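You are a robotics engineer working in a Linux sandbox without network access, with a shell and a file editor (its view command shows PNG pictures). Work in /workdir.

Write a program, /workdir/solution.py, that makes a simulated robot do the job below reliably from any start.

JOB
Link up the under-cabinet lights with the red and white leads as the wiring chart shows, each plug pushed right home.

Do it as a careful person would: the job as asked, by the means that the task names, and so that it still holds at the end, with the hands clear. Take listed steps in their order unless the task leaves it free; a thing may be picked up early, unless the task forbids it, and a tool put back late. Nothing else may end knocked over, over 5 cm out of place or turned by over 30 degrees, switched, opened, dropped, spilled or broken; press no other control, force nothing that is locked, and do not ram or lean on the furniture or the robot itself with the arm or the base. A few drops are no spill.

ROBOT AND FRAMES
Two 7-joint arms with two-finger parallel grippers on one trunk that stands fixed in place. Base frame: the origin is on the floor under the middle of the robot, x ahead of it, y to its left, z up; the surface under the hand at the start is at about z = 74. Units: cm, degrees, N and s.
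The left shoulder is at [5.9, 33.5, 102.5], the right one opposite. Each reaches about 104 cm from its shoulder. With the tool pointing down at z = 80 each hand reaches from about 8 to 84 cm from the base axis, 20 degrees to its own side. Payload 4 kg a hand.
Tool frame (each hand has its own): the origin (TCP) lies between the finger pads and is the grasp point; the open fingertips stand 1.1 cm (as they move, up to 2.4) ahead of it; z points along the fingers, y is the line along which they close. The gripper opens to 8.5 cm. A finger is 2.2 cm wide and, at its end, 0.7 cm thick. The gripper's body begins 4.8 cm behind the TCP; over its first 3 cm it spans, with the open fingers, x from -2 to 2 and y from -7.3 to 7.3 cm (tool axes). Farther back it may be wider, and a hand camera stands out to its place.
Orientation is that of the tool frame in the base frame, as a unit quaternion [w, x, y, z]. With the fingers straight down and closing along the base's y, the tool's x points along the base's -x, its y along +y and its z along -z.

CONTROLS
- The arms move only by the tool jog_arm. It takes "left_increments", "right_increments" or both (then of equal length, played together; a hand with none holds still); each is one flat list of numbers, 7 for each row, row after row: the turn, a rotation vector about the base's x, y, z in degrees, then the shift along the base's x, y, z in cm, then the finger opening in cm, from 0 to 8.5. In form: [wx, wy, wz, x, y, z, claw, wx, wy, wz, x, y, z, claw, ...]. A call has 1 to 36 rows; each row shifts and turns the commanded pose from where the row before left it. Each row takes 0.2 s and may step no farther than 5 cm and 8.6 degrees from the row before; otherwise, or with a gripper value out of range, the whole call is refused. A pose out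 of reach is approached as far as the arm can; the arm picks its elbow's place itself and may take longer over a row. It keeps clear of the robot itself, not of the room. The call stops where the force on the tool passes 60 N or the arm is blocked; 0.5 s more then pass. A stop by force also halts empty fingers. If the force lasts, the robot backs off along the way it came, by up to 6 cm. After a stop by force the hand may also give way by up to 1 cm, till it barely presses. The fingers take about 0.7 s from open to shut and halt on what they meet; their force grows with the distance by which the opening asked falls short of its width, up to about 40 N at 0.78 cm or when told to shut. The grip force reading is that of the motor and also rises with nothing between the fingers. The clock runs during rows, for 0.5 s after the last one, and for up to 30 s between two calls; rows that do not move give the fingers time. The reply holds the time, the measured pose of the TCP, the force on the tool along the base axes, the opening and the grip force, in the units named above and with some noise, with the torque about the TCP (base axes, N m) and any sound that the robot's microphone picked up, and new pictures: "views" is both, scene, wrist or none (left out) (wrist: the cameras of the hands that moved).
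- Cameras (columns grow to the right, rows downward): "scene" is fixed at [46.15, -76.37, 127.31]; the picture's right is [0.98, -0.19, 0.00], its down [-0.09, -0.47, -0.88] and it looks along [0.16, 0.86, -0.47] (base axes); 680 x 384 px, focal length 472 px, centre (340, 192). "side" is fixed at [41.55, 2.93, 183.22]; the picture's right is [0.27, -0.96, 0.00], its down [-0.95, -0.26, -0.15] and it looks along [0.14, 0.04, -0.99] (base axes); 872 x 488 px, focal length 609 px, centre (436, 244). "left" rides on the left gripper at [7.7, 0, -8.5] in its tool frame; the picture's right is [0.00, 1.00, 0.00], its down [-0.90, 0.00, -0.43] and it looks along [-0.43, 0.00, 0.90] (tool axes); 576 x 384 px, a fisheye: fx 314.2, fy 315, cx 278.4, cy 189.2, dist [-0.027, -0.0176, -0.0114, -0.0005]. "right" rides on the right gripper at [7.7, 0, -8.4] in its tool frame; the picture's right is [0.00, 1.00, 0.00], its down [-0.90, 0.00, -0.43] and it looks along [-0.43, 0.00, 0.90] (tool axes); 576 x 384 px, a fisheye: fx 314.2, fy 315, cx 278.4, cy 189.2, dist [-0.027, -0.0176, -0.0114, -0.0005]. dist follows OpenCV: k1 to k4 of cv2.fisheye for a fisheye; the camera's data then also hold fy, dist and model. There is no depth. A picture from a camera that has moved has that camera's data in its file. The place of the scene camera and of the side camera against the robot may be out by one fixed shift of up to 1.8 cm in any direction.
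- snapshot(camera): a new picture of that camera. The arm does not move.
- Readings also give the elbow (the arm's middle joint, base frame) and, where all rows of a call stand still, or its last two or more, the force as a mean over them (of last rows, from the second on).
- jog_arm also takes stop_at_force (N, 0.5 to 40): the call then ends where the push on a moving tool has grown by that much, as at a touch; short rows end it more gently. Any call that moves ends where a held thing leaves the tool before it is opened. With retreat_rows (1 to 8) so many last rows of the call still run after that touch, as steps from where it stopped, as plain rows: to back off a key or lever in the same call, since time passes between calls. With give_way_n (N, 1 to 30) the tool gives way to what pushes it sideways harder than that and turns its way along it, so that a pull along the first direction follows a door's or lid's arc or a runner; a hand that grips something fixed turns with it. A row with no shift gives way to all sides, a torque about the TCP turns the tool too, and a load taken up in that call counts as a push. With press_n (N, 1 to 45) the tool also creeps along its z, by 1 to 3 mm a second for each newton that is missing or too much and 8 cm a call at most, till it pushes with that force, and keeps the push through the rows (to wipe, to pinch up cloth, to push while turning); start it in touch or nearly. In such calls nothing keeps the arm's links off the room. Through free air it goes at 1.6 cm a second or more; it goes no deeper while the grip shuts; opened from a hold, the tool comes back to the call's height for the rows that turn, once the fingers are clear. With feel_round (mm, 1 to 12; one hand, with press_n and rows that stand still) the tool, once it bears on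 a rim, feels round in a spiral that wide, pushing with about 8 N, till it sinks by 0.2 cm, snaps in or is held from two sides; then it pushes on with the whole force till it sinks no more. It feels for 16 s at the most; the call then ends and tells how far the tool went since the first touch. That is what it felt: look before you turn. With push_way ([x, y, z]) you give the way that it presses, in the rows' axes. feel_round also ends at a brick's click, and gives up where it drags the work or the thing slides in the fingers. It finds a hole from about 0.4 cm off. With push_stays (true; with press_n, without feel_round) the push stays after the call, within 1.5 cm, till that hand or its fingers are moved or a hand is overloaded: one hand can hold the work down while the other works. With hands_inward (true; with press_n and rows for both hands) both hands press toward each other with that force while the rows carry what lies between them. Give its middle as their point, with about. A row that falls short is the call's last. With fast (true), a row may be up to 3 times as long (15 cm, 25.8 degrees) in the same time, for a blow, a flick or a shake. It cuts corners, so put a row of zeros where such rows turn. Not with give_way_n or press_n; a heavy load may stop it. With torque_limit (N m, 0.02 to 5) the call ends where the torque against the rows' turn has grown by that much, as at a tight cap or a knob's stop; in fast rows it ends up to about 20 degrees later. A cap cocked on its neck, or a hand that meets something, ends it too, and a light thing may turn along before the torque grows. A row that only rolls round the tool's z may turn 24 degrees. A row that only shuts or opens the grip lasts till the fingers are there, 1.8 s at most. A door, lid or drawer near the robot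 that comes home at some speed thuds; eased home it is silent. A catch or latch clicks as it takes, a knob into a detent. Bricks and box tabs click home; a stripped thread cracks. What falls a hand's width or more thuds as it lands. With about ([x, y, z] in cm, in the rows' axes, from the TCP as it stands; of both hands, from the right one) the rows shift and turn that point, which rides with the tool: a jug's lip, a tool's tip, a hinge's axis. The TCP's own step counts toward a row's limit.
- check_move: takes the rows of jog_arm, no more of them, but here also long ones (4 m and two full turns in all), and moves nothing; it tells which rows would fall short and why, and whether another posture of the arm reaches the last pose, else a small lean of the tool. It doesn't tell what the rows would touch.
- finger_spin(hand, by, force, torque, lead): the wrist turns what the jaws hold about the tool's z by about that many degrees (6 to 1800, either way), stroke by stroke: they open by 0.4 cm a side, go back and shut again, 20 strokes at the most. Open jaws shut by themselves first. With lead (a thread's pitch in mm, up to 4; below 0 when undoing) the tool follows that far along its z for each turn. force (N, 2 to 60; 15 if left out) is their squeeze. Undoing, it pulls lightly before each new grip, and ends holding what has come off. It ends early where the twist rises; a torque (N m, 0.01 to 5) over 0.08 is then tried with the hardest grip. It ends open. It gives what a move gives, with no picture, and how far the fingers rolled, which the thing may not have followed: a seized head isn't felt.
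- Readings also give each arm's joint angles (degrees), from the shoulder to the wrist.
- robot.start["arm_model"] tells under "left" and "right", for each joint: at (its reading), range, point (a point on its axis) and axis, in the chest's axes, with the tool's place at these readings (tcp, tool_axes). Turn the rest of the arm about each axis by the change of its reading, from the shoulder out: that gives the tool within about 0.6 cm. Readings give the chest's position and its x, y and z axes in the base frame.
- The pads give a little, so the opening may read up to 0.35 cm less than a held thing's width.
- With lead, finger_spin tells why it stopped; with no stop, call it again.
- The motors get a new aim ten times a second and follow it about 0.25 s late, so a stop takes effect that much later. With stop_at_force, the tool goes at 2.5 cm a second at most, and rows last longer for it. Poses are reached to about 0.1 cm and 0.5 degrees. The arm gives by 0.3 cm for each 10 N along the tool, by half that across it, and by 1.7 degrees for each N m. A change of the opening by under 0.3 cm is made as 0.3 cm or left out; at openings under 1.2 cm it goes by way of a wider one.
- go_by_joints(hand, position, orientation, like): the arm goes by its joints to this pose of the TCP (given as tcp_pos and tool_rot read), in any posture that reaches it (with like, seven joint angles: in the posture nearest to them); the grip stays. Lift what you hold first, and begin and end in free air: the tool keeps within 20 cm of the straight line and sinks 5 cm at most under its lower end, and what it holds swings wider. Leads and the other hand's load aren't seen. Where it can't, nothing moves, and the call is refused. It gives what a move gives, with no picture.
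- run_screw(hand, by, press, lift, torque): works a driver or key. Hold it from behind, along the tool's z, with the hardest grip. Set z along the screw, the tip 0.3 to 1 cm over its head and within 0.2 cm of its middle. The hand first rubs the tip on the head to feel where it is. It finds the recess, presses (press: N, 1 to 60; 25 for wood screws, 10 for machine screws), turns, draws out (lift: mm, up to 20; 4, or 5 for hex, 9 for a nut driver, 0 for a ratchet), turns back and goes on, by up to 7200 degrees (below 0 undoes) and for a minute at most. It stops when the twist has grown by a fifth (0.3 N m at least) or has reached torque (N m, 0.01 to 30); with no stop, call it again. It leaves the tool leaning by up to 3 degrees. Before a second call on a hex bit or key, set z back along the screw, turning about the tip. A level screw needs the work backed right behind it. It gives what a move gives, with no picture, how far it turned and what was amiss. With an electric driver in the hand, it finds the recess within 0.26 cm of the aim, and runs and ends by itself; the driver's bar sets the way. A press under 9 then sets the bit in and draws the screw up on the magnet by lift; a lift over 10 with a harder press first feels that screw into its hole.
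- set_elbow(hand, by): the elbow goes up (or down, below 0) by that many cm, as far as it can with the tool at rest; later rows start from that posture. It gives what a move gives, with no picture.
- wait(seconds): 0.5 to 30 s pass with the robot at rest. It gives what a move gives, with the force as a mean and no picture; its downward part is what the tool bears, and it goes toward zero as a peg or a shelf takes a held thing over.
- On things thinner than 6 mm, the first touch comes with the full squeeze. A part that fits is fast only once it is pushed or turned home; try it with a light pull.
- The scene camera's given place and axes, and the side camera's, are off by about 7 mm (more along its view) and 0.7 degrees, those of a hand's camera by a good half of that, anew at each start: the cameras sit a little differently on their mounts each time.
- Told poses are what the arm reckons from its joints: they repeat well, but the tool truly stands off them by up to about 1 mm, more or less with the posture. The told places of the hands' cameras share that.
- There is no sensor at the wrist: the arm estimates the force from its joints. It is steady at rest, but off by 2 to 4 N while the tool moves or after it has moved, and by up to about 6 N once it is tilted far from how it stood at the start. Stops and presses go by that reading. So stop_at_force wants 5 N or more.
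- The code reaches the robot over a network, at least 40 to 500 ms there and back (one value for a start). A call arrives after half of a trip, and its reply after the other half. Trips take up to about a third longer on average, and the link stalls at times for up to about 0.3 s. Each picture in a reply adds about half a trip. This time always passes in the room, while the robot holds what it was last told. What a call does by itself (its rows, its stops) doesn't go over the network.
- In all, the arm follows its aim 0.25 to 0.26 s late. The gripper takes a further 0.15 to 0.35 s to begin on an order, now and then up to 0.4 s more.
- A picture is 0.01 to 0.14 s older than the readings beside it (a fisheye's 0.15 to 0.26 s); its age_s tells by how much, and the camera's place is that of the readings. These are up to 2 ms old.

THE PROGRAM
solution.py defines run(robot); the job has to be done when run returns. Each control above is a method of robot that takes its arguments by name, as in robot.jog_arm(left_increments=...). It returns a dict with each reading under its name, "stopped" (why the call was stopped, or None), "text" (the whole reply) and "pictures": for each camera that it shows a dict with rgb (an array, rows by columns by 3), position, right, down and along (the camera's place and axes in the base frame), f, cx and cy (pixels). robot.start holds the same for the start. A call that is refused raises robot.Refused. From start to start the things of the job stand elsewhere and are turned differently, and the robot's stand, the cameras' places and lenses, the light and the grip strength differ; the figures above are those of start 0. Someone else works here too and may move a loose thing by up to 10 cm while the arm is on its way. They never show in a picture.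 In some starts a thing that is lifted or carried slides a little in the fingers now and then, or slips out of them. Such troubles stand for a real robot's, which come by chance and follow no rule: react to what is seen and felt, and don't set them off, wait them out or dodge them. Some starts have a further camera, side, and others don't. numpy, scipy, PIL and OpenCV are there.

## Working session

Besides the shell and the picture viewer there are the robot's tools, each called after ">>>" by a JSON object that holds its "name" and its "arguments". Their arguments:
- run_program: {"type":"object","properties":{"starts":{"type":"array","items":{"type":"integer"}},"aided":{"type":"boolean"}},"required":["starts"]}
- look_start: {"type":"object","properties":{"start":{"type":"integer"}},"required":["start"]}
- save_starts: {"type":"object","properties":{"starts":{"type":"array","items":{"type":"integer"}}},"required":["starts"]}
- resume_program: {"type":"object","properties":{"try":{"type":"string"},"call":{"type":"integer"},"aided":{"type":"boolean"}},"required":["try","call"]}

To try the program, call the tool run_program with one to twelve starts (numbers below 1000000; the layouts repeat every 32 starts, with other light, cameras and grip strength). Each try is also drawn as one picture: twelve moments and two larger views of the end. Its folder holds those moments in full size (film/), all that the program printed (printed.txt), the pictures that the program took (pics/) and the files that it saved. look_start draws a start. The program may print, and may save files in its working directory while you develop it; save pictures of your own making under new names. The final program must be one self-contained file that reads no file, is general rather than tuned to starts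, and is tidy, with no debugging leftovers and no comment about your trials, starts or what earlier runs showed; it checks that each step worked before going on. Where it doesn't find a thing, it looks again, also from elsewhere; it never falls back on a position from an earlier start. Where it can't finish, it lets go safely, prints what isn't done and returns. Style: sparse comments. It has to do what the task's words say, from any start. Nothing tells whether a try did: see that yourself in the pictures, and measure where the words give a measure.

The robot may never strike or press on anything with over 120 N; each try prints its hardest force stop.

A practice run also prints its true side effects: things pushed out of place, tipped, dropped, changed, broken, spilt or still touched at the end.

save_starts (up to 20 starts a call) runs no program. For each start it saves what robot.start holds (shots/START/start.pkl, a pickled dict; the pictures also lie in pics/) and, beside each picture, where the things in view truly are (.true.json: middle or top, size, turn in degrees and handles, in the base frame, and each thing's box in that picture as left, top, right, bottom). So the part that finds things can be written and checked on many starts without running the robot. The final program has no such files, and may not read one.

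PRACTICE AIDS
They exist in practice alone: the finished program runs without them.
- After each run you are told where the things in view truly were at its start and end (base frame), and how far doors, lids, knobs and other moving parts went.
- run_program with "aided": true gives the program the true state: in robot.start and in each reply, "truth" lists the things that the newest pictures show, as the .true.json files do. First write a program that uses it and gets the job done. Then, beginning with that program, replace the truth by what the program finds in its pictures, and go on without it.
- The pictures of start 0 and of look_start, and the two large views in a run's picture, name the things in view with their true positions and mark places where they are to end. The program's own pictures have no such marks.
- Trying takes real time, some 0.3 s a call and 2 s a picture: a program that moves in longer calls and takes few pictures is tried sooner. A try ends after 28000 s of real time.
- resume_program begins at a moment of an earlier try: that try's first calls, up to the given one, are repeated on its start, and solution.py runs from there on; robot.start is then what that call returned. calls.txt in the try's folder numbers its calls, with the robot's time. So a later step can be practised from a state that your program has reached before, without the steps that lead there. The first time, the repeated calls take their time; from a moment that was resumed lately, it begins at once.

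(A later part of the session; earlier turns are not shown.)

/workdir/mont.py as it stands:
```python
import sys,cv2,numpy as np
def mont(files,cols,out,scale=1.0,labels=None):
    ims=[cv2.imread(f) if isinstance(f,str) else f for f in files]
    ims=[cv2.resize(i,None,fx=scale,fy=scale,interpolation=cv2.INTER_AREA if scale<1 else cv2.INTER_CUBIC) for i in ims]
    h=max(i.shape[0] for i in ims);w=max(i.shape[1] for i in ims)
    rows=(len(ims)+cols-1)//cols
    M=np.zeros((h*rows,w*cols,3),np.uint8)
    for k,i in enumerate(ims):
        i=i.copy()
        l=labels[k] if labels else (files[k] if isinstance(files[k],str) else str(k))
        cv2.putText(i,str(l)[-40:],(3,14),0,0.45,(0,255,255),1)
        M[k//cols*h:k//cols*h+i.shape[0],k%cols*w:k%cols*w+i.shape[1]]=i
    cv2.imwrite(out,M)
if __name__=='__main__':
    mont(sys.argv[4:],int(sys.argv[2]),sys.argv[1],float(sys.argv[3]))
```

>>> {"name": "run_program", "arguments": {"starts": [70,72,73,75,77,78,79,80,81,82]}}

```text
start 70: the program ran to its end; ended at 1235 s after 427 calls; force stops 0; side effects: none; picture: runs/018_start70/film.png
truly, at the start (base frame, cm): link lead middle [50.8, 30.7, 74.4]; barrel plug middle [60.7, 36.1, 74.6], turned -73.0 degrees; barrel plug middle [61.9, 31.5, 74.6], turned -74.0 degrees; link lead middle [46.0, 23.8, 74.3]; barrel plug middle [56.2, 19.4, 74.6], turned -124.0 degrees; barrel plug middle [53.5, 15.4, 74.6], turned -127.0 degrees; link lead middle [54.0, 6.7, 74.2]; barrel plug middle [64.5, 10.2, 74.6], turned -82.0 degrees; barrel plug middle [65.2, 5.4, 74.6], turned -82.0 degrees; link lead middle [52.5, -1.8, 74.2]; barrel plug middle [63.7, -2.7, 74.6], turned -109.0 degrees; barrel plug middle [62.1, -7.2, 74.6], turned -109.0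 degrees; link lead middle [53.8, -16.4, 74.2]; barrel plug middle [64.0, -11.7, 74.6], turned -75.0 degrees; barrel plug middle [64.8, -16.0, 74.6], turned -84.0 degrees; link lead middle [46.4, -22.4, 74.3]
truly, at the end (base frame, cm): link lead middle [60.7, 25.9, 76.1]; barrel plug middle [71.3, 29.5, 78.1], turned -90.0 degrees; barrel plug middle [71.4, 23.8, 78.1], turned -90.0 degrees; link lead middle [60.8, 19.4, 76.2]; barrel plug middle [71.3, 20.2, 78.1], turned -90.0 degrees; barrel plug middle [71.4, 15.0, 78.1], turned -90.0 degrees; link lead middle [63.8, -3.0, 77.1]; barrel plug middle [71.4, 11.4, 78.1], turned -89.0 degrees; barrel plug middle [71.4, -16.8, 78.1], turned -90.0 degrees; link lead middle [61.1, -2.4, 76.0]; barrel plug middle [71.3, 4.8, 78.1], turned -90.0 degrees; barrel plug middle [71.4, -9.6, 78.1], turned -90.0 degrees; link lead middle [60.8, -8.0, 76.0]; barrel plug middle [71.4, -3.2, 78.1], turned -90.0 degrees; barrel plug middle [71.4, -13.2, 78.1], turned -90.0 degrees; link lead middle [60.8, -25.2, 76.0]
All seven leads are plugged in as the chart shows.

start 72: the program ran to its end; ended at 1201 s after 404 calls; force stops 0; side effects: none; picture: runs/018_start72/film.png
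truly, at the start (base frame, cm): link lead middle [46.4, 33.6, 74.3]; barrel plug middle [56.0, 39.4, 74.6], turned -71.0 degrees; barrel plug middle [57.5, 34.9, 74.7], turned -73.0 degrees; link lead middle [52.7, 30.0, 74.2]; barrel plug middle [63.7, 27.6, 74.6], turned -114.0 degrees; barrel plug middle [61.7, 23.3, 74.6], turned -115.0 degrees; link lead middle [52.2, 12.4, 74.4]; barrel plug middle [61.8, 18.6, 74.6], turned -68.0 degrees; barrel plug middle [63.1, 13.9, 74.7], turned -69.0 degrees; link lead middle [57.6, 8.0, 74.2]; barrel plug middle [68.1, 4.1, 74.6], turned -121.0 degrees; barrel plug middle [65.5, 0.2, 74.6], turned -123.0 degrees; link lead middle [48.0, -5.6, 74.2]; barrel plug middle [59.1, -4.4, 74.6], turned -96.0 degrees; barrel plug middle [58.6, -9.2, 74.6], turned -96.0 degrees; link lead middle [49.6, -19.1, 74.2]
truly, at the end (base frame, cm): link lead middle [60.6, 31.4, 76.1]; barrel plug middle [71.4, 34.5, 78.1], turned -90.0 degrees; barrel plug middle [71.4, 28.8, 78.1], turned -90.0 degrees; link lead middle [60.6, 22.4, 76.1]; barrel plug middle [71.4, 25.2, 78.1], turned -90.0 degrees; barrel plug middle [71.4, 20.0, 78.1], turned -90.0 degrees; link lead middle [63.7, 2.1, 76.7]; barrel plug middle [71.3, 16.4, 78.1], turned -89.0 degrees; barrel plug middle [71.4, -11.7, 78.1], turned -91.0 degrees; link lead middle [61.4, -1.2, 76.0]; barrel plug middle [71.4, 1.8, 78.1], turned -90.0 degrees; barrel plug middle [71.4, -8.1, 78.1], turned -91.0 degrees; link lead middle [61.0, 2.3, 76.3]; barrel plug middle [71.4, 9.8, 78.1], turned -90.0 degrees; barrel plug middle [71.4, -4.6, 78.1], turned -90.0 degrees; link lead middle [60.8, -20.2, 76.0]
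All seven leads are plugged in as the chart shows.

start 73: the program ran to its end; ended at 1175 s after 451 calls; force stops 0; side effects: none; picture: runs/018_start73/film.png
truly, at the start (base frame, cm): link lead middle [57.1, 52.5, 74.2]; barrel plug middle [67.7, 48.7, 74.6], turned -122.0 degrees; barrel plug middle [65.2, 44.7, 74.6], turned -122.0 degrees; link lead middle [52.1, 32.0, 74.2]; barrel plug middle [62.4, 36.4, 74.6], turned -79.0 degrees; barrel plug middle [63.3, 31.7, 74.6], turned -79.0 degrees; link lead middle [50.9, 17.7, 74.3]; barrel plug middle [58.8, 25.3, 74.6], turned -60.0 degrees; barrel plug middle [61.6, 21.6, 74.6], turned -59.0 degrees; link lead middle [51.0, 12.6, 74.3]; barrel plug middle [62.0, 15.0, 74.6], turned -84.0 degrees; barrel plug middle [61.8, 11.8, 74.6], turned -89.0 degrees; link lead middle [56.2, -4.6, 74.2]; barrel plug middle [64.9, 2.4, 74.6], turned -64.0 degrees; barrel plug middle [67.1, -1.9, 74.6], turned -64.0 degrees; link lead middle [54.7, -13.5, 74.4]
truly, at the end (base frame, cm): link lead middle [60.6, 41.4, 76.1]; barrel plug middle [71.4, 44.5, 78.1], turned -90.0 degrees; barrel plug middle [71.4, 38.8, 78.1], turned -90.0 degrees; link lead middle [60.6, 32.3, 76.1]; barrel plug middle [71.4, 35.2, 78.1], turned -90.0 degrees; barrel plug middle [71.4, 30.0, 78.1], turned -90.0 degrees; link lead middle [63.7, 12.3, 77.0]; barrel plug middle [71.4, 26.4, 78.1], turned -89.0 degrees; barrel plug middle [71.3, -1.8, 78.2], turned -90.0 degrees; link lead middle [61.1, 12.8, 76.0]; barrel plug middle [71.4, 19.8, 78.1], turned -90.0 degrees; barrel plug middle [71.4, 5.4, 78.1], turned -90.0 degrees; link lead middle [60.8, 6.9, 76.0]; barrel plug middle [71.4, 11.8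, 78.1], turned -90.0 degrees; barrel plug middle [71.4, 1.8, 78.1], turned -90.0 degrees; link lead middle [60.8, -10.5, 76.1]
All seven leads are plugged in as the chart shows.

start 75: the program ran to its end; ended at 1161 s after 421 calls; force stops 0; side effects: none; picture: runs/018_start75/film.png
truly, at the start (base frame, cm): link lead middle [54.0, 36.0, 74.3]; barrel plug middle [62.6, 43.2, 74.6], turned -62.0 degrees; barrel plug middle [64.8, 39.0, 74.6], turned -64.0 degrees; link lead middle [50.7, 31.0, 74.4]; barrel plug middle [61.9, 33.0, 74.7], turned -89.0 degrees; barrel plug middle [61.3, 28.4, 74.6], turned -95.0 degrees; link lead middle [51.2, 23.4, 74.4]; barrel plug middle [61.4, 18.8, 74.6], turned -127.0 degrees; barrel plug middle [58.6, 14.9, 74.6], turned -127.0 degrees; link lead middle [53.4, 4.2, 74.2]; barrel plug middle [63.8, 8.4, 74.6], turned -81.0 degrees; barrel plug middle [64.6, 3.6, 74.6], turned -81.0 degrees; link lead middle [55.1, -6.4, 74.2]; barrel plug middle [65.1, -1.7, 74.6], turned -73.0 degrees; barrel plug middle [66.5, -6.3, 74.6], turned -73.0 degrees; link lead middle [43.8, -15.1, 74.2]
truly, at the end (base frame, cm): link lead middle [61.4, 33.5, 76.2]; barrel plug middle [71.3, 39.5, 78.1], turned -90.0 degrees; barrel plug middle [71.4, 33.8, 78.1], turned -90.0 degrees; link lead middle [61.6, 25.2, 76.2]; barrel plug middle [71.3, 30.2, 78.1], turned -90.0 degrees; barrel plug middle [71.4, 25.0, 78.1], turned -90.0 degrees; link lead middle [64.4, 8.7, 77.2]; barrel plug middle [71.4, 21.4, 78.1], turned -17.0 degrees; barrel plug middle [71.4, -6.8, 78.1], turned -177.0 degrees; link lead middle [61.1, 7.6, 76.0]; barrel plug middle [71.4, 14.8, 78.1], turned -90.0 degrees; barrel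 plug middle [71.4, 0.4, 78.1], turned -90.0 degrees; link lead middle [60.8, 2.5, 76.0]; barrel plug middle [71.4, 6.8, 78.1], turned -90.0 degrees; barrel plug middle [71.4, -3.2, 78.1], turned -90.0 degrees; link lead middle [60.8, -15.5, 76.1]
All seven leads are plugged in as the chart shows.

start 77: the program ran to its end; ended at 1058 s after 396 calls; force stops 0; side effects: none; picture: runs/018_start77/film.png
truly, at the start (base frame, cm): link lead middle [50.4, 37.8, 74.3]; barrel plug middle [61.6, 39.7, 74.6], turned -89.0 degrees; barrel plug middle [61.1, 35.8, 74.6], turned -92.0 degrees; link lead middle [50.5, 33.5, 74.3]; barrel plug middle [61.4, 31.4, 74.6], turned -116.0 degrees; barrel plug middle [59.7, 26.9, 74.6], turned -107.0 degrees; link lead middle [56.6, 19.9, 74.2]; barrel plug middle [67.7, 18.2, 74.6], turned -111.0 degrees; barrel plug middle [65.9, 13.7, 74.6], turned -111.0 degrees; link lead middle [53.2, 12.2, 74.2]; barrel plug middle [63.9, 8.9, 74.6], turned -120.0 degrees; barrel plug middle [61.5, 4.7, 74.6], turned -120.0 degrees; link lead middle [49.8, -12.9, 74.2]; barrel plug middle [58.6, -6.0, 74.6], turned -64.0 degrees; barrel plug middle [60.7, -10.3, 74.6], turned -64.0 degrees; link lead middle [55.4, -22.3, 74.2]
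truly, at the end (base frame, cm): link lead middle [60.8, 30.0, 76.2]; barrel plug middle [71.4, 34.5, 78.1], turned -90.0 degrees; barrel plug middle [71.3, 28.8, 78.1], turned -90.0 degrees; link lead middle [60.6, 23.3, 76.2]; barrel plug middle [71.3, 25.2, 78.1], turned -90.0 degrees; barrel plug middle [71.4, 20.0, 78.1], turned -90.0 degrees; link lead middle [63.7, 2.3, 76.8]; barrel plug middle [71.3, 16.4, 78.1], turned -89.0 degrees; barrel plug middle [71.4, -11.8, 78.1], turned -90.0 degrees; link lead middle [61.1, 2.7, 75.9]; barrel plug middle [71.4, 9.8, 78.1], turned -90.0 degrees; barrel plug middle [71.4, -4.6, 78.1], turned -90.0 degrees; link lead middle [60.7, -3.0, 76.1]; barrel plug middle [71.4, 1.8, 78.1], turned -90.0 degrees; barrel plug middle [71.4, -8.2, 78.1], turned -90.0 degrees; link lead middle [60.8, -20.5, 76.1]
All seven leads are plugged in as the chart shows.

start 78: the program ran to its end; ended at 1124 s after 430 calls; force stops 0; side effects: none; picture: runs/018_start78/film.png
truly, at the start (base frame, cm): link lead middle [56.7, 32.3, 74.2]; barrel plug middle [66.7, 37.4, 74.6], turned -75.0 degrees; barrel plug middle [67.9, 32.8, 74.6], turned -75.0 degrees; link lead middle [57.3, 24.0, 74.2]; barrel plug middle [67.9, 27.5, 74.6], turned -84.0 degrees; barrel plug middle [68.5, 22.8, 74.6], turned -84.0 degrees; link lead middle [53.9, 13.2, 74.2]; barrel plug middle [65.0, 14.9, 74.6], turned -94.0 degrees; barrel plug middle [64.7, 10.1, 74.6], turned -94.0 degrees; link lead middle [51.8, -2.8, 74.2]; barrel plug middle [61.7, 2.4, 74.6], turned -75.0 degrees; barrel plug middle [63.0, -2.2, 74.6], turned -75.0 degrees; link lead middle [49.2, -12.0, 74.2]; barrel plug middle [59.4, -7.3,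 74.6], turned -78.0 degrees; barrel plug middle [60.4, -12.0, 74.6], turned -78.0 degrees; link lead middle [53.8, -23.5, 74.2]
truly, at the end (base frame, cm): link lead middle [60.6, 31.4, 76.1]; barrel plug middle [71.4, 34.5, 78.1], turned -90.0 degrees; barrel plug middle [71.4, 28.8, 78.1], turned -90.0 degrees; link lead middle [60.6, 22.3, 76.1]; barrel plug middle [71.4, 25.2, 78.1], turned -90.0 degrees; barrel plug middle [71.4, 20.0, 78.1], turned -90.0 degrees; link lead middle [63.8, 2.1, 76.9]; barrel plug middle [71.4, 16.4, 78.1], turned -89.0 degrees; barrel plug middle [71.4, -11.8, 78.1], turned -91.0 degrees; link lead middle [61.1, 2.6, 75.9]; barrel plug middle [71.4, 9.8, 78.1], turned -90.0 degrees; barrel plug middle [71.4, -4.6, 78.1], turned -90.0 degrees; link lead middle [60.7, -3.0, 76.2]; barrel plug middle [71.4, 1.8, 78.1], turned -90.0 degrees; barrel plug middle [71.4, -8.2, 78.1], turned -90.0 degrees; link lead middle [60.8, -19.8, 76.0]
All seven leads are plugged in as the chart shows.

start 79: the program ran to its end; ended at 1602 s after 507 calls; force stops 0; side effects: none; picture: runs/018_start79/film.png
truly, at the start (base frame, cm): link lead middle [46.0, 27.5, 74.2]; barrel plug middle [56.9, 30.3, 74.6], turned -88.0 degrees; barrel plug middle [57.0, 25.6, 74.6], turned -85.0 degrees; link lead middle [53.4, 20.8, 74.2]; barrel plug middle [63.3, 26.2, 74.6], turned -70.0 degrees; barrel plug middle [64.6, 21.6, 74.6], turned -74.0 degrees; link lead middle [52.1, 7.7, 74.3]; barrel plug middle [60.1, 15.4, 74.6], turned -58.0 degrees; barrel plug middle [62.7, 11.4, 74.6], turned -61.0 degrees; link lead middle [53.9, 2.6, 74.3]; barrel plug middle [65.1, 4.0, 74.6], turned -95.0 degrees; barrel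 plug middle [64.5, -0.7, 74.6], turned -96.0 degrees; link lead middle [51.8, -5.2, 74.2]; barrel plug middle [62.4, -8.5, 74.6], turned -120.0 degrees; barrel plug middle [60.1, -12.7, 74.6], turned -120.0 degrees; link lead middle [54.2, -23.5, 74.3]
truly, at the end (base frame, cm): link lead middle [60.6, 32.1, 76.2]; barrel plug middle [71.3, 34.5, 78.1], turned -90.0 degrees; barrel plug middle [71.3, 28.8, 78.1], turned -90.0 degrees; link lead middle [60.6, 22.3, 76.1]; barrel plug middle [71.4, 25.2, 78.1], turned -90.0 degrees; barrel plug middle [71.4, 20.0, 78.1], turned -90.0 degrees; link lead middle [63.7, 2.3, 76.8]; barrel plug middle [71.4, 16.4, 78.1], turned -90.0 degrees; barrel plug middle [71.4, -11.8, 78.1], turned -90.0 degrees; link lead middle [61.1, 2.7, 76.0]; barrel plug middle [71.4, 9.8, 78.1], turned -90.0 degrees; barrel plug middle [71.4, -4.6, 78.1], turned -90.0 degrees; link lead middle [60.8, -3.2, 75.9]; barrel plug middle [71.4, 1.8, 78.1], turned -90.0 degrees; barrel plug middle [71.4, -8.2, 78.1], turned -90.0 degrees; link lead middle [60.9, -21.2, 76.0]
All seven leads are plugged in as the chart shows.

start 80: the program ran to its end; ended at 1319 s after 446 calls; force stops 0; side effects: none; picture: runs/018_start80/film.png
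truly, at the start (base frame, cm): link lead middle [56.4, 47.3, 74.2]; barrel plug middle [66.8, 43.4, 74.6], turned -123.0 degrees; barrel plug middle [64.2, 39.3, 74.6], turned -123.0 degrees; link lead middle [50.1, 24.9, 74.2]; barrel plug middle [61.3, 25.5, 74.6], turned -99.0 degrees; barrel plug middle [60.5, 20.7, 74.6], turned -99.0 degrees; link lead middle [56.9, 17.3, 74.2]; barrel plug middle [68.2, 19.6, 74.6], turned -98.0 degrees; barrel plug middle [67.5, 14.9, 74.6], turned -98.0 degrees; link lead middle [52.3, 4.2, 74.2]; barrel plug middle [63.3, 6.3, 74.6], turned -89.0 degrees; barrel plug middle [63.3, 1.5, 74.6], turned -89.0 degrees; link lead middle [45.8, -1.5, 74.3]; barrel plug middle [55.3, 4.9, 74.7], turned -73.0 degrees; barrel plug middle [57.2, -1.8, 74.6], turned -77.0 degrees; link lead middle [50.7, -18.7, 74.2]
truly, at the end (base frame, cm): link lead middle [61.5, 29.7, 76.1]; barrel plug middle [71.4, 34.5, 78.1], turned -90.0 degrees; barrel plug middle [71.4, 28.8, 78.1], turned -90.0 degrees; link lead middle [60.6, 22.9, 76.1]; barrel plug middle [71.4, 25.2, 78.1], turned -90.0 degrees; barrel plug middle [71.4, 20.0, 78.1], turned -90.0 degrees; link lead middle [63.7, 1.7, 77.0]; barrel plug middle [71.4, 16.4, 78.1], turned -90.0 degrees; barrel plug middle [71.4, -11.8, 78.1], turned -90.0 degrees; link lead middle [61.0, -2.0, 75.9]; barrel plug middle [71.4, 1.8, 78.1], turned -90.0 degrees; barrel plug middle [71.4, -8.2, 78.1], turned -91.0 degrees; link lead middle [64.0, 0.4, 79.1]; barrel plug middle [71.3, 9.7, 78.1], turned -88.0 degrees; barrel plug middle [71.4, -4.6, 78.1], turned -90.0 degrees; link lead middle [60.8, -20.5, 76.0]
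All seven leads are plugged in as the chart shows.

start 81: the program ran to its end; ended at 2272 s after 894 calls; force stops 0; side effects: none; picture: runs/018_start81/film.png
truly, at the start (base frame, cm): link lead middle [56.2, 31.2, 74.2]; barrel plug middle [67.1, 34.0, 74.6], turned -88.0 degrees; barrel plug middle [67.3, 29.2, 74.6], turned -88.0 degrees; link lead middle [57.2, 13.3, 74.2]; barrel plug middle [67.6, 17.2, 74.6], turned -82.0 degrees; barrel plug middle [68.3, 12.5, 74.6], turned -82.0 degrees; link lead middle [54.7, 0.8, 74.2]; barrel plug middle [65.1, 4.8, 74.6], turned -81.0 degrees; barrel plug middle [65.9, 0.0, 74.6], turned -81.0 degrees; link lead middle [54.0, -12.4, 74.2]; barrel plug middle [63.4, -6.4, 74.6], turned -70.0 degrees; barrel plug middle [65.1, -10.9, 74.6], turned -70.0 degrees; link lead middle [50.9, -22.7, 74.4]; barrel plug middle [62.1, -19.9, 74.6], turned -89.0 degrees; barrel plug middle [61.5, -24.7, 74.6], turned -89.0 degrees; link lead middle [50.0, -28.7, 74.3]
truly, at the end (base frame, cm): link lead middle [61.4, 20.0, 76.2]; barrel plug middle [71.4, 24.5, 78.1], turned -90.0 degrees; barrel plug middle [71.4, 18.8, 78.1], turned -90.0 degrees; link lead middle [60.6, 12.5, 76.1]; barrel plug middle [71.4, 15.2, 78.1], turned -90.0 degrees; barrel plug middle [71.4, 10.0, 78.1], turned -90.0 degrees; link lead middle [63.7, -7.7, 77.2]; barrel plug middle [71.4, 6.4, 78.1], turned -90.0 degrees; barrel plug middle [71.4, -21.8, 78.1], turned -90.0 degrees; link lead middle [61.2, -6.7, 76.0]; barrel plug middle [71.4, -0.2, 78.1], turned -90.0 degrees; barrel plug middle [71.4, -14.6, 78.1], turned -90.0 degrees; link lead middle [63.0, -18.3, 76.7]; barrel plug middle [71.4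, -8.2, 78.1], turned -90.0 degrees; barrel plug middle [71.4, -18.2, 78.1], turned -91.0 degrees; link lead middle [60.9, -29.5, 76.0]
All seven leads are plugged in as the chart shows.

start 82: the program ran to its end; ended at 1209 s after 431 calls; force stops 0; side effects: none; picture: runs/018_start82/film.png
truly, at the start (base frame, cm): link lead middle [54.5, 36.9, 74.2]; barrel plug middle [65.7, 36.8, 74.6], turned -103.0 degrees; barrel plug middle [64.7, 32.1, 74.6], turned -103.0 degrees; link lead middle [51.3, 15.8, 74.3]; barrel plug middle [58.7, 22.6, 74.6], turned -68.0 degrees; barrel plug middle [63.0, 19.3, 74.6], turned -66.0 degrees; link lead middle [52.2, 10.8, 74.3]; barrel plug middle [63.1, 8.7, 74.6], turned -112.0 degrees; barrel plug middle [61.4, 4.2, 74.6], turned -113.0 degrees; link lead middle [53.1, -5.1, 74.3]; barrel plug middle [63.7, -0.6, 74.6], turned -76.0 degrees; barrel plug middle [64.1, -5.5, 74.6], turned -83.0 degrees; link lead middle [53.9, -11.9, 74.4]; barrel plug middle [64.8, -11.7, 74.6], turned -99.0 degrees; barrel plug middle [64.5, -16.3, 74.6], turned -100.0 degrees; link lead middle [53.0, -25.2, 74.2]
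truly, at the end (base frame, cm): link lead middle [60.6, 26.4, 76.1]; barrel plug middle [71.3, 29.5, 78.1], turned -90.0 degrees; barrel plug middle [71.4, 23.8, 78.1], turned -90.0 degrees; link lead middle [63.0, 12.5, 76.7]; barrel plug middle [71.4, 20.2, 78.1], turned -90.0 degrees; barrel plug middle [71.3, 15.0, 78.1], turned -90.0 degrees; link lead middle [63.8, -2.1, 76.9]; barrel plug middle [71.4, 11.4, 78.1], turned -90.0 degrees; barrel plug middle [71.4, -16.8, 78.1], turned -90.0 degrees; link lead middle [61.2, -3.5, 75.9]; barrel plug middle [71.4, 4.8, 78.1], turned -89.0 degrees; barrel plug middle [71.4, -9.6, 78.1], turned -90.0 degrees; link lead middle [60.8, -8.0, 75.9]; barrel plug middle [71.4, -3.2, 78.1], turned -90.0 degrees; barrel plug middle [71.4, -13.2, 78.1], turned -90.0 degrees; link lead middle [60.8, -25.5, 76.0]
All seven leads are plugged in as the chart shows.
```

```bash
cd /workdir; ./ev.sh 018
```

```text
018_start70 [427 1235] ......... 266:DRAG ..... OUT -0.05..0.05 WIRING ok 26
018_start72 [404 1201] .............. OUT -0.13..-0.0 WIRING ok 32
018_start73 [451 1175] .... 151:T .. 210:DRAG ........ OUT -0.78..0.15 WIRING ok 32
018_start75 [421 1161] ........ 241:NUDGE ...... OUT -0.05..0.1 WIRING ok 32
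018_start77 [396 1058] .............. OUT -0.08..0.05 WIRING ok 26
018_start78 [430 1124] ....... 219:DRAG ....... OUT -0.1..0.02 WIRING ok 29
018_start79 [507 1601] ...... 184:T . 210:T .... 324:T .. 406:DRAG 422:T . OUT -0.03..0.07 WIRING ok 31
018_start80 [446 1319] ....... 230:PUT ....... OUT -0.1..0.02 WIRING ok 24
018_start81 [894 2272] ....... 233:DRAG 253:T 278:T 303:T 321:NUDGE 324:MISSED 355:DRAG 376:T .. 465:DRAG 473:TUGGED 489:NOT_THERE 510:PUT .. 576:NUDGE 610:DRAG 642:DRAG ... 721:REDO_dimmer_IN_tugged 736:REDO_sensor_OUT_tugged 750:REDO_driver_OUT_tugged 764:REDO_sensor_IN_tugged 778:REDO_splitter_1_tugged 793:REDO_light_A_tugged 808:REDO_light_B_tugged 823:REDO_splitter_2_tugged 837:REDO_light_C_tugged OUT -0.5..0.07 WIRING ok 30
018_start82 [431 1208] ...... 203:DRAG ........ OUT -0.08..-0.0 WIRING ok 54
```

```bash
cd /workdir && cat endview.py | head -30; grep "OUT \[" runs/018_start73/log.txt runs/018_start81/log.txt | cut -c1-200; grep -v "trace\| go \[\|SIGHT\|STEP" runs/018_start81/log.txt | awk -F'[][ ]' '$2>=205 && $2<=725' | cut -c1-250
```

```text
"endview.py RUN starts.. : last hand pictures of each start"
import sys,rec,cv2
from mont import mont
fs=[];ls=[]
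for st in sys.argv[2:]:
    R=rec.load(f'{sys.argv[1]}_start{st}',False)
    P=[(n,p) for n in R if isinstance(R[n][2],dict) for c,p in R[n][2]['pictures'].items() if c in('left','right') and 'file' in p][-11:]
    P.sort(key=lambda t:t[1]['position'][1])
    for n,p in (P[2],P[5],P[8]): fs.append(cv2.imread(p['file'])[:300]);ls.append(f'{st}:{n}')
mont(fs,3,'v/a.png',1.0,ls)
runs/018_start73/log.txt:[74 215] CONNECT sensor OUT [62.26, 36.31, 74.6] 9.85 0.0 best 0.0 
runs/018_start73/log.txt:[178 472] CONNECT driver OUT [67.9, 48.31, 74.6] 3.08 0.0 best 0.0 
runs/018_start73/log.txt:[321 846] CONNECT dimmer OUT [58.68, 25.23, 74.6] 28.58 0.0 best 0.0 
runs/018_start73/log.txt:[425 1099] OUT [0.02, -0.0, -0.0, 0.05, -0.03, -0.1, -0.78, -0.1, -0.05, 0.15, 0.05, 0.02, 0.02, 0.02]
runs/018_start81/log.txt:[80 226] CONNECT sensor OUT [67.68, 17.3, 74.65] 9.54 0.0 best 0.0 
runs/018_start81/log.txt:[97 265] CONNECT driver OUT [67.12, 34.07, 74.65] 0.44 0.0 best 0.0 
runs/018_start81/log.txt:[546 1450] CONNECT dimmer OUT [65.21, 4.86, 74.65] 10.55 0.0 best 0.0 
runs/018_start81/log.txt:[868 2195] OUT [0.05, 0.07, 0.05, 0.07, 0.05, -0.0, -0.05, -0.08, -0.08, -0.0, -0.05, -0.08, -0.1, -0.5]
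[215 567] found [('w', 62.38, -25.05, 0.65, -15.88, 0.15), ('w', 61.46, -26.88, 0.65, -38.26, 0.07), ('w', 60.88, -32.64, 0.65, -11.32, 0.04), ('w', 60.65, -38.61, 0.65, 29.26, 0.05), ('w', 63.1, -42.77, 0.65, 31.79, 0.15)] gone 2 loose 7  doubtful [
[215 567] pairs [(62.4, -25.1, 5, 26), (60.9, -32.6, 2, 26), (61.5, -26.9, 1, 26), (60.7, -38.6, 4, 99), (63.1, -42.8, 3, 99), (71.4, -8.1, 0, 26)]
[220 584] found [('w', 62.4, -25.09, 0.65, -11.33, 0.11), ('w', 61.43, -26.87, 0.65, -41.58, 0.07)] gone 0 loose 7  doubtful []
[220 584] CONNECT splitter 2 [62.4, -25.09, 74.65] -11.33 0.0 best 8.05 
[232 612] found [('w', 62.4, -25.06, 0.65, -10.97, 0.25), ('w', 61.45, -26.83, 0.65, -41.85, 0.07), ('w', 60.89, -32.65, 0.65, -11.15, 0.04), ('w', 60.67, -38.61, 0.65, 29.23, 0.05), ('w', 63.13, -42.74, 0.65, 27.7, 0.15)] gone 0 loose 7  doubtful []
[232 612] pairs [(62.4, -25.1, 5, 26), (60.9, -32.7, 2, 26), (61.4, -26.8, 1, 26), (60.7, -38.6, 4, 99), (63.1, -42.7, 3, 99), (71.4, -8.1, 0, 26)]
[232 612] by body 8.05 by cord 1.38
[233 612] DRAG [62.4, -25.06, 74.65] [-2.7, 6.75, -0.0] 0.58 11.3
[233 612] TAKE right [53.26, -19.66, 76.81, -70.01, 0.0, 0.0] open 2.0 cost 0.58 lean 0 flip 0 
[253 668] found [('w', 60.33, -18.74, 0.65, -73.35, 0.04), ('w', 60.76, -32.22, 0.65, -46.54, 0.04), ('w', 60.69, -38.63, 0.65, 31.93, 0.05), ('w', 63.15, -42.73, 0.65, 28.5, 0.13)] gone 3 loose 6 TALLY doubtful []
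[278 728] found [('r', 65.15, 4.84, 0.65, 10.38, 0.04), ('r', 65.87, 0.12, 0.65, 7.33, 0.1), ('w', 60.3, -18.77, 0.88, -71.96, 0.07), ('w', 60.77, -32.27, 0.65, -43.66, 0.03), ('w', 60.65, -38.62, 0.65, 29.28, 0.04), ('w', 63.11, -42.75, 0.65, 29.53,
[303 789] found [('r', 65.18, 4.84, 0.65, 10.15, 0.05), ('r', 65.9, 0.1, 0.65, 6.97, 0.11), ('w', 60.31, -18.76, 0.88, -71.88, 0.06), ('w', 60.76, -32.24, 0.65, -43.5, 0.02), ('w', 60.67, -38.6, 0.65, 29.14, 0.04), ('w', 63.1, -42.76, 0.65, 27.6, 0.1
[303 789] pairs [(65.9, 0.1, 1, 99), (65.2, 4.8, 0, 99)]
[303 789] pairs [(60.3, -18.8, 4, 11), (60.8, -32.2, None, 11), (60.7, -38.6, 3, 69), (63.1, -42.8, 2, 69), (71.4, -8.1, 0, 11)]
[308 812] found [('w', 61.82, -17.38, 0.65, -46.0, 0.27), ('w', 60.32, -18.75, 0.8, -72.42, 0.08)] gone 0 loose 7  doubtful []
[308 812] CONNECT splitter 2 [60.32, -18.75, 74.8] -72.42 -4.77 best 2.26 
[320 841] found [('w', 60.31, -18.76, 0.85, -72.03, 0.05), ('w', 60.76, -32.26, 0.65, -43.66, 0.03), ('w', 60.7, -38.6, 0.65, 28.88, 0.04), ('w', 63.12, -42.76, 0.65, 28.44, 0.11)] gone 0 loose 7  doubtful []
[320 841] pairs [(61.8, -17.4, 2, 9), (60.3, -18.8, 5, 9), (60.8, -32.3, 0, 9), (60.7, -38.6, 4, 99), (63.1, -42.8, 3, 99), (71.4, -8.1, 1, 9)]
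[320 841] by body 2.26 by cord 2.38
[321 841] NUDGE [60.31, -18.76, 74.85] [-2.38, -0.77, 0.0] 8.33
[321 841] TAKE right [60.3, -18.95, 76.92, -96.42, -4.78, 0.0] open 3.1 cost 8.33 lean 0 flip 0 
[324 856] MISSED
[337 887] found [('w', 60.36, -18.76, 0.86, -72.59, 0.05), ('w', 60.77, -32.25, 0.65, -43.65, 0.04), ('w', 60.66, -38.62, 0.65, 29.29, 0.04), ('w', 63.12, -42.78, 0.65, 31.98, 0.12)] gone 0 loose 7  doubtful []
[337 887] pairs [(61.8, -17.4, 2, 16), (60.4, -18.8, 5, 16), (60.8, -32.3, 0, 16), (60.7, -38.6, 4, 99), (63.1, -42.8, 3, 99), (71.4, -8.1, 1, 16)]
[342 904] found [('w', 61.84, -17.41, 0.65, -44.84, 0.2), ('w', 60.34, -18.74, 0.76, -71.75, 0.08)] gone 0 loose 7  doubtful []
[342 904] CONNECT splitter 2 [60.34, -18.74, 74.76] -71.75 -6.25 best 2.09 
[354 933] found [('w', 60.35, -18.73, 0.65, -74.89, 0.05), ('w', 60.76, -32.24, 0.65, -43.64, 0.03), ('w', 60.7, -38.6, 0.65, 29.55, 0.05), ('w', 63.1, -42.76, 0.79, 31.14, 0.3)] gone 0 loose 7  doubtful []
[354 933] pairs [(61.8, -17.4, 2, 24), (60.3, -18.7, 5, 24), (60.8, -32.2, 0, 24), (60.7, -38.6, 4, 99), (63.1, -42.8, 3, 99), (71.4, -8.1, 1, 24)]
[354 933] by body 3.09 by cord 2.41
[355 933] DRAG [60.35, -18.73, 74.65] [-5.14, 1.93, -0.0] 0.61 11.3
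[355 933] TAKE right [54.86, -9.13, 76.82, -64.9, 0.0, 0.0] open 2.0 cost 0.61 lean 0 flip 0 
[376 993] found [('w', 61.81, -12.86, 0.65, 1.59, 0.03), ('w', 60.74, -32.23, 0.65, -43.66, 0.03), ('w', 60.69, -38.6, 0.65, 28.86, 0.05), ('w', 63.13, -42.76, 0.65, 28.44, 0.11)] gone 2 loose 6 TALLY doubtful []
[401 1053] found [('r', 65.15, 4.84, 0.65, 10.88, 0.11), ('r', 65.87, 0.08, 0.65, 9.3, 0.16), ('w', 45.04, -0.36, 0.65, -144.37, 0.02), ('w', 61.76, -12.91, 0.65, 0.61, 0.07), ('w', 60.76, -32.25, 0.65, -43.28, 0.03), ('w', 60.71, -38.64, 0.65, 31.54
[401 1053] pairs [(65.9, 0.1, 1, 99), (65.1, 4.8, 0, 99)]
[401 1053] pairs [(45.0, -0.4, 5, 99), (61.8, -12.9, 2, 99), (60.8, -32.2, 1, 99), (60.7, -38.6, 4, 99), (63.1, -42.8, 3, 99), (71.4, -8.1, 0, 99)]
[407 1077] found [('w', 45.07, -0.33, 0.65, -141.53, 0.05)] gone 0 loose 7  doubtful []
[407 1077] CONNECT splitter 2 [45.07, -0.33, 74.65] -141.53 0.0 best 0.03 
[409 1081] TAKE right [45.53, 0.04, 76.96, -141.53, 7.0, 0.0] open 2.6 cost 0.03 lean 7 flip 0 
[414 1111] carried
[416 1115] pushed 18 0.54
[417 1118] pushed 30 0.25
[420 1122] SEATED splitter 2 True
[425 1134] found [('w', 60.78, -32.19, 0.65, -46.29, 0.05), ('w', 60.68, -38.65, 0.65, 32.71, 0.06)] gone 0 loose 6  doubtful []
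[425 1134] CONNECT light C [60.78, -32.19, 74.65] -46.29 0.0 best 0.0 
[426 1134] TAKE right [60.37, -31.76, 76.74, -46.29, 7.0, 0.0] open 2.6 cost 0.0 lean 7 flip 0 
[431 1152] carried
[433 1157] pushed 18 0.53
[434 1160] pushed 30 0.06
[437 1164] SEATED light C True
[448 1189] found [('w', 61.38, -11.98, 0.65, 59.62, 0.03), ('w', 60.67, -38.63, 0.65, 29.39, 0.05), ('w', 63.09, -42.76, 0.65, 28.29, 0.15)] gone 1 loose 5  doubtful []
[448 1189] pairs [(61.4, -12.0, 3, 99), (60.7, -38.6, 2, 99), (63.1, -42.8, 1, 99), (71.4, -35.3, 0, 99)]
[453 1204] found [('w', 61.36, -12.03, 0.65, 56.63, 0.04)] gone 0 loose 5  doubtful []
[453 1204] CONNECT splitter 3 [61.36, -12.03, 74.65] 56.63 0.0 best 2.5 
[464 1230] found [('w', 61.38, -12.02, 0.65, 59.75, 0.03), ('w', 60.68, -38.62, 0.65, 28.47, 0.05), ('w', 63.16, -42.75, 0.65, 26.78, 0.21)] gone 0 loose 5  doubtful []
[464 1230] pairs [(61.4, -12.0, 3, 99), (60.7, -38.6, 2, 99), (63.2, -42.7, 1, 99), (71.4, -35.3, 0, 99)]
[464 1230] by body 2.5 by cord 0.9
[465 1230] DRAG [61.38, -12.02, 74.65] [-6.18, -9.28, -0.0] 0.1 3.3
[465 1230] TAKE right [59.67, -14.83, 76.57, -123.4, 0.0, 0.0] open 2.0 cost 0.1 lean 0 flip 180 
[473 1254] TUGGED
[482 1278] found [('w', 57.99, -17.94, 0.65, 60.62, 0.04), ('w', 60.66, -38.64, 0.65, 31.89, 0.06), ('w', 63.13, -42.73, 0.65, 26.73, 0.18)] gone 1 loose 5  doubtful []
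[482 1278] pairs [(58.0, -17.9, 3, 99), (60.7, -38.6, 2, 99), (63.1, -42.7, 1, 99), (71.4, -35.3, 0, 99)]
[487 1292] found [('w', 57.96, -17.94, 0.65, 57.88, 0.04)] gone 0 loose 5  doubtful []
[487 1292] CONNECT splitter 3 [57.96, -17.94, 74.65] 57.88 0.0 best 0.34 
[488 1292] TAKE right [58.48, -17.11, 76.86, -122.12, 24.0, 0.0] open 2.0 cost 0.34 lean 24 flip 180 
[489 1298] NOT THERE
[499 1324] found [('w', 57.99, -17.96, 0.65, 58.21, 0.03), ('w', 60.72, -38.61, 0.65, 32.08, 0.12), ('w', 63.12, -42.76, 0.65, 31.72, 0.24)] gone 0 loose 5  doubtful []
[499 1324] pairs [(58.0, -18.0, 3, 99), (60.7, -38.6, 2, 99), (63.1, -42.8, 1, 99), (71.4, -35.3, 0, 99)]
[504 1338] found [('w', 57.97, -17.97, 0.65, 60.64, 0.04)] gone 0 loose 5  doubtful []
[504 1338] CONNECT splitter 3 [57.97, -17.97, 74.65] 60.64 0.0 best 0.28 
[505 1338] TAKE right [58.28, -17.42, 76.82, -119.36, 15.0, 0.0] open 2.0 cost 0.28 lean 15 flip 180 
[510 1350] PUT [60.32, -25.81, 76.82, -180.12, 15.0, 0.0]
[512 1362] down
[523 1389] found [('w', 60.14, -24.61, 1.09, -0.45, 0.15), ('w', 60.72, -38.63, 0.65, 31.37, 0.06), ('w', 63.13, -42.74, 0.65, 29.17, 0.05)] gone 1 loose 5  doubtful []
[523 1389] pairs [(60.1, -24.6, 3, 99), (60.7, -38.6, 2, 99), (63.1, -42.7, 1, 99), (71.4, -35.3, 0, 99)]
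[528 1403] found [('w', 60.11, -24.61, 1.04, -0.16, 0.17)] gone 1 loose 5  doubtful []
[528 1403] CONNECT splitter 3 [60.11, -24.61, 75.04] -0.16 9.01 best 0.24 
[529 1403] TAKE right [59.73, -24.53, 77.08, -12.16, 9.05, 0.0] open 2.5 cost 0.41 lean 0 flip 0 
[534 1421] carried
[536 1426] pushed 18 0.04
[537 1429] pushed 30 0.04
[540 1433] SEATED splitter 3 True
[546 1450] found [('r', 65.21, 4.86, 0.65, 10.55, 0.04), ('r', 65.89, 0.1, 0.65, 7.15, 0.06)] gone 0 loose 4  doubtful []
[546 1450] CONNECT dimmer OUT [65.21, 4.86, 74.65] 10.55 0.0 best 0.0 
[547 1450] TAKE left [64.62, 4.75, 76.74, 10.55, 7.0, 0.0] open 2.6 cost 0.0 lean 7 flip 0 
[552 1467] carried
[554 1472] pushed 18 0.53
[555 1475] pushed 30 0.08
[558 1479] SEATED dimmer OUT True
[568 1505] found [('r', 65.97, 0.03, 0.65, 5.01, 0.06)] gone 0 loose 3  doubtful []
[568 1505] pairs [(66.0, 0.0, 1, 99), (71.5, 6.5, 0, 99)]
[575 1526] found [('r', 66.02, 0.11, 0.65, 3.11, 0.09)] gone 0 loose 3  doubtful []
[575 1526] CONNECT splitter IN [66.02, 0.11, 74.65] 3.11 0.0 best 0.52 covered
[576 1526] NUDGE [66.02, 0.11, 74.65] [-1.16, 2.94, 0.0] 0.52
[576 1526] TAKE left [66.02, 0.11, 76.72, 3.11, 0.0, 0.0] open 2.0 cost 0.52 lean 0 flip 0 
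[592 1561] found [('r', 66.76, 1.65, 0.65, -12.85, 0.03)] gone 1 loose 3  doubtful []
[592 1561] pairs [(66.8, 1.7, 1, 99), (71.5, 6.5, 0, 99)]
[599 1582] found [('r', 66.75, 1.76, 0.65, -12.61, 0.05)] gone 0 loose 3  doubtful []
[599 1582] CONNECT splitter IN [66.75, 1.76, 74.65] -12.61 0.0 best 5.42 
[609 1610] found [('r', 66.74, 1.66, 0.65, -10.43, 0.03)] gone 0 loose 3  doubtful []
[609 1610] pairs [(66.7, 1.7, 1, 99), (71.5, 6.5, 0, 99)]
[609 1610] by body 6.42 by cord 0.98
[610 1610] DRAG [66.74, 1.66, 74.65] [-5.5, 1.03, -0.0] 0.18 5.3
[610 1610] TAKE left [61.58, 2.78, 76.47, -15.16, 0.0, 0.0] open 2.0 cost 0.18 lean 0 flip 0 
[626 1652] found [('r', 63.25, -1.04, 0.65, -39.65, 0.06)] gone 1 loose 3  doubtful []
[626 1652] pairs [(63.3, -1.0, 1, 99), (71.5, 6.5, 0, 99)]
[632 1670] found [('r', 63.26, -0.99, 0.65, -39.61, 0.09)] gone 0 loose 3  doubtful []
[632 1670] CONNECT splitter IN [63.26, -0.99, 74.65] -39.61 0.0 best 3.48 
[641 1693] found [('r', 63.26, -1.02, 0.65, -39.38, 0.05)] gone 0 loose 3  doubtful []
[641 1693] pairs [(63.3, -1.0, 1, 99), (71.5, 6.5, 0, 99)]
[641 1693] by body 4.48 by cord 1.92
[642 1693] DRAG [63.26, -1.02, 74.65] [-8.01, 2.22, -0.0] 0.12 4.3
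[642 1693] TAKE left [59.87, 1.62, 76.48, -37.82, 0.0, 0.0] open 2.0 cost 0.12 lean 0 flip 0 
[660 1742] found [('r', 54.46, -1.23, 0.65, -48.8, 0.04)] gone 1 loose 3  doubtful []
[660 1742] pairs [(54.5, -1.2, 1, 99), (71.5, 6.5, 0, 99)]
[666 1760] found [('r', 54.45, -1.17, 0.65, -47.84, 0.05)] gone 0 loose 3  doubtful []
[666 1760] CONNECT splitter IN [54.45, -1.17, 74.65] -47.84 0.0 best 0.0 
[667 1760] TAKE right [54.05, -0.73, 76.74, -47.84, 7.0, 0.0] open 2.6 cost 0.0 lean 7 flip 0 slide
[673 1789] carried
[675 1793] pushed 18 0.55
[676 1796] pushed 30 0.12
[679 1801] SEATED splitter IN True
[684 1814] found [('w', 60.71, -38.6, 0.65, 29.0, 0.05), ('w', 63.17, -42.75, 0.65, 28.48, 0.05)] gone 0 loose 2  doubtful []
[684 1814] CONNECT light D [63.17, -42.75, 74.65] 28.48 0.0 best 0.0 
[685 1814] TAKE right [62.62, -42.97, 76.74, 16.48, 7.0, 0.0] open 3.1 cost 0.14 lean 7 flip 0 
[690 1832] carried
[692 1837] pushed 18 0.48
[693 1840] pushed 30 0.05
[696 1845] SEATED light D True
[704 1864] found [('w', 60.69, -38.63, 0.65, 31.6, 0.04)] gone 0 loose 1  doubtful []
[704 1864] pairs [(60.7, -38.6, 1, 99), (71.4, -43.3, 0, 99)]
[709 1877] found [('w', 60.72, -38.62, 0.65, 31.47, 0.04)] gone 0 loose 1  doubtful []
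[709 1877] CONNECT splitter 4 [60.72, -38.62, 74.65] 31.47 0.0 best 0.0 
[710 1877] TAKE right [60.08, -38.72, 76.74, 31.47, 7.0, 0.0] open 2.4 cost 0.01 lean 7 flip 0 
[715 1898] carried
[717 1903] pushed 18 0.38
[718 1906] pushed 30 -0.05
[721 1910] SEATED splitter 4 True
[721 1910] REDO dimmer IN tugged
```

```bash
cd /workdir && python endview.py 018 73 75 80 81
```

```text
(no output)
```

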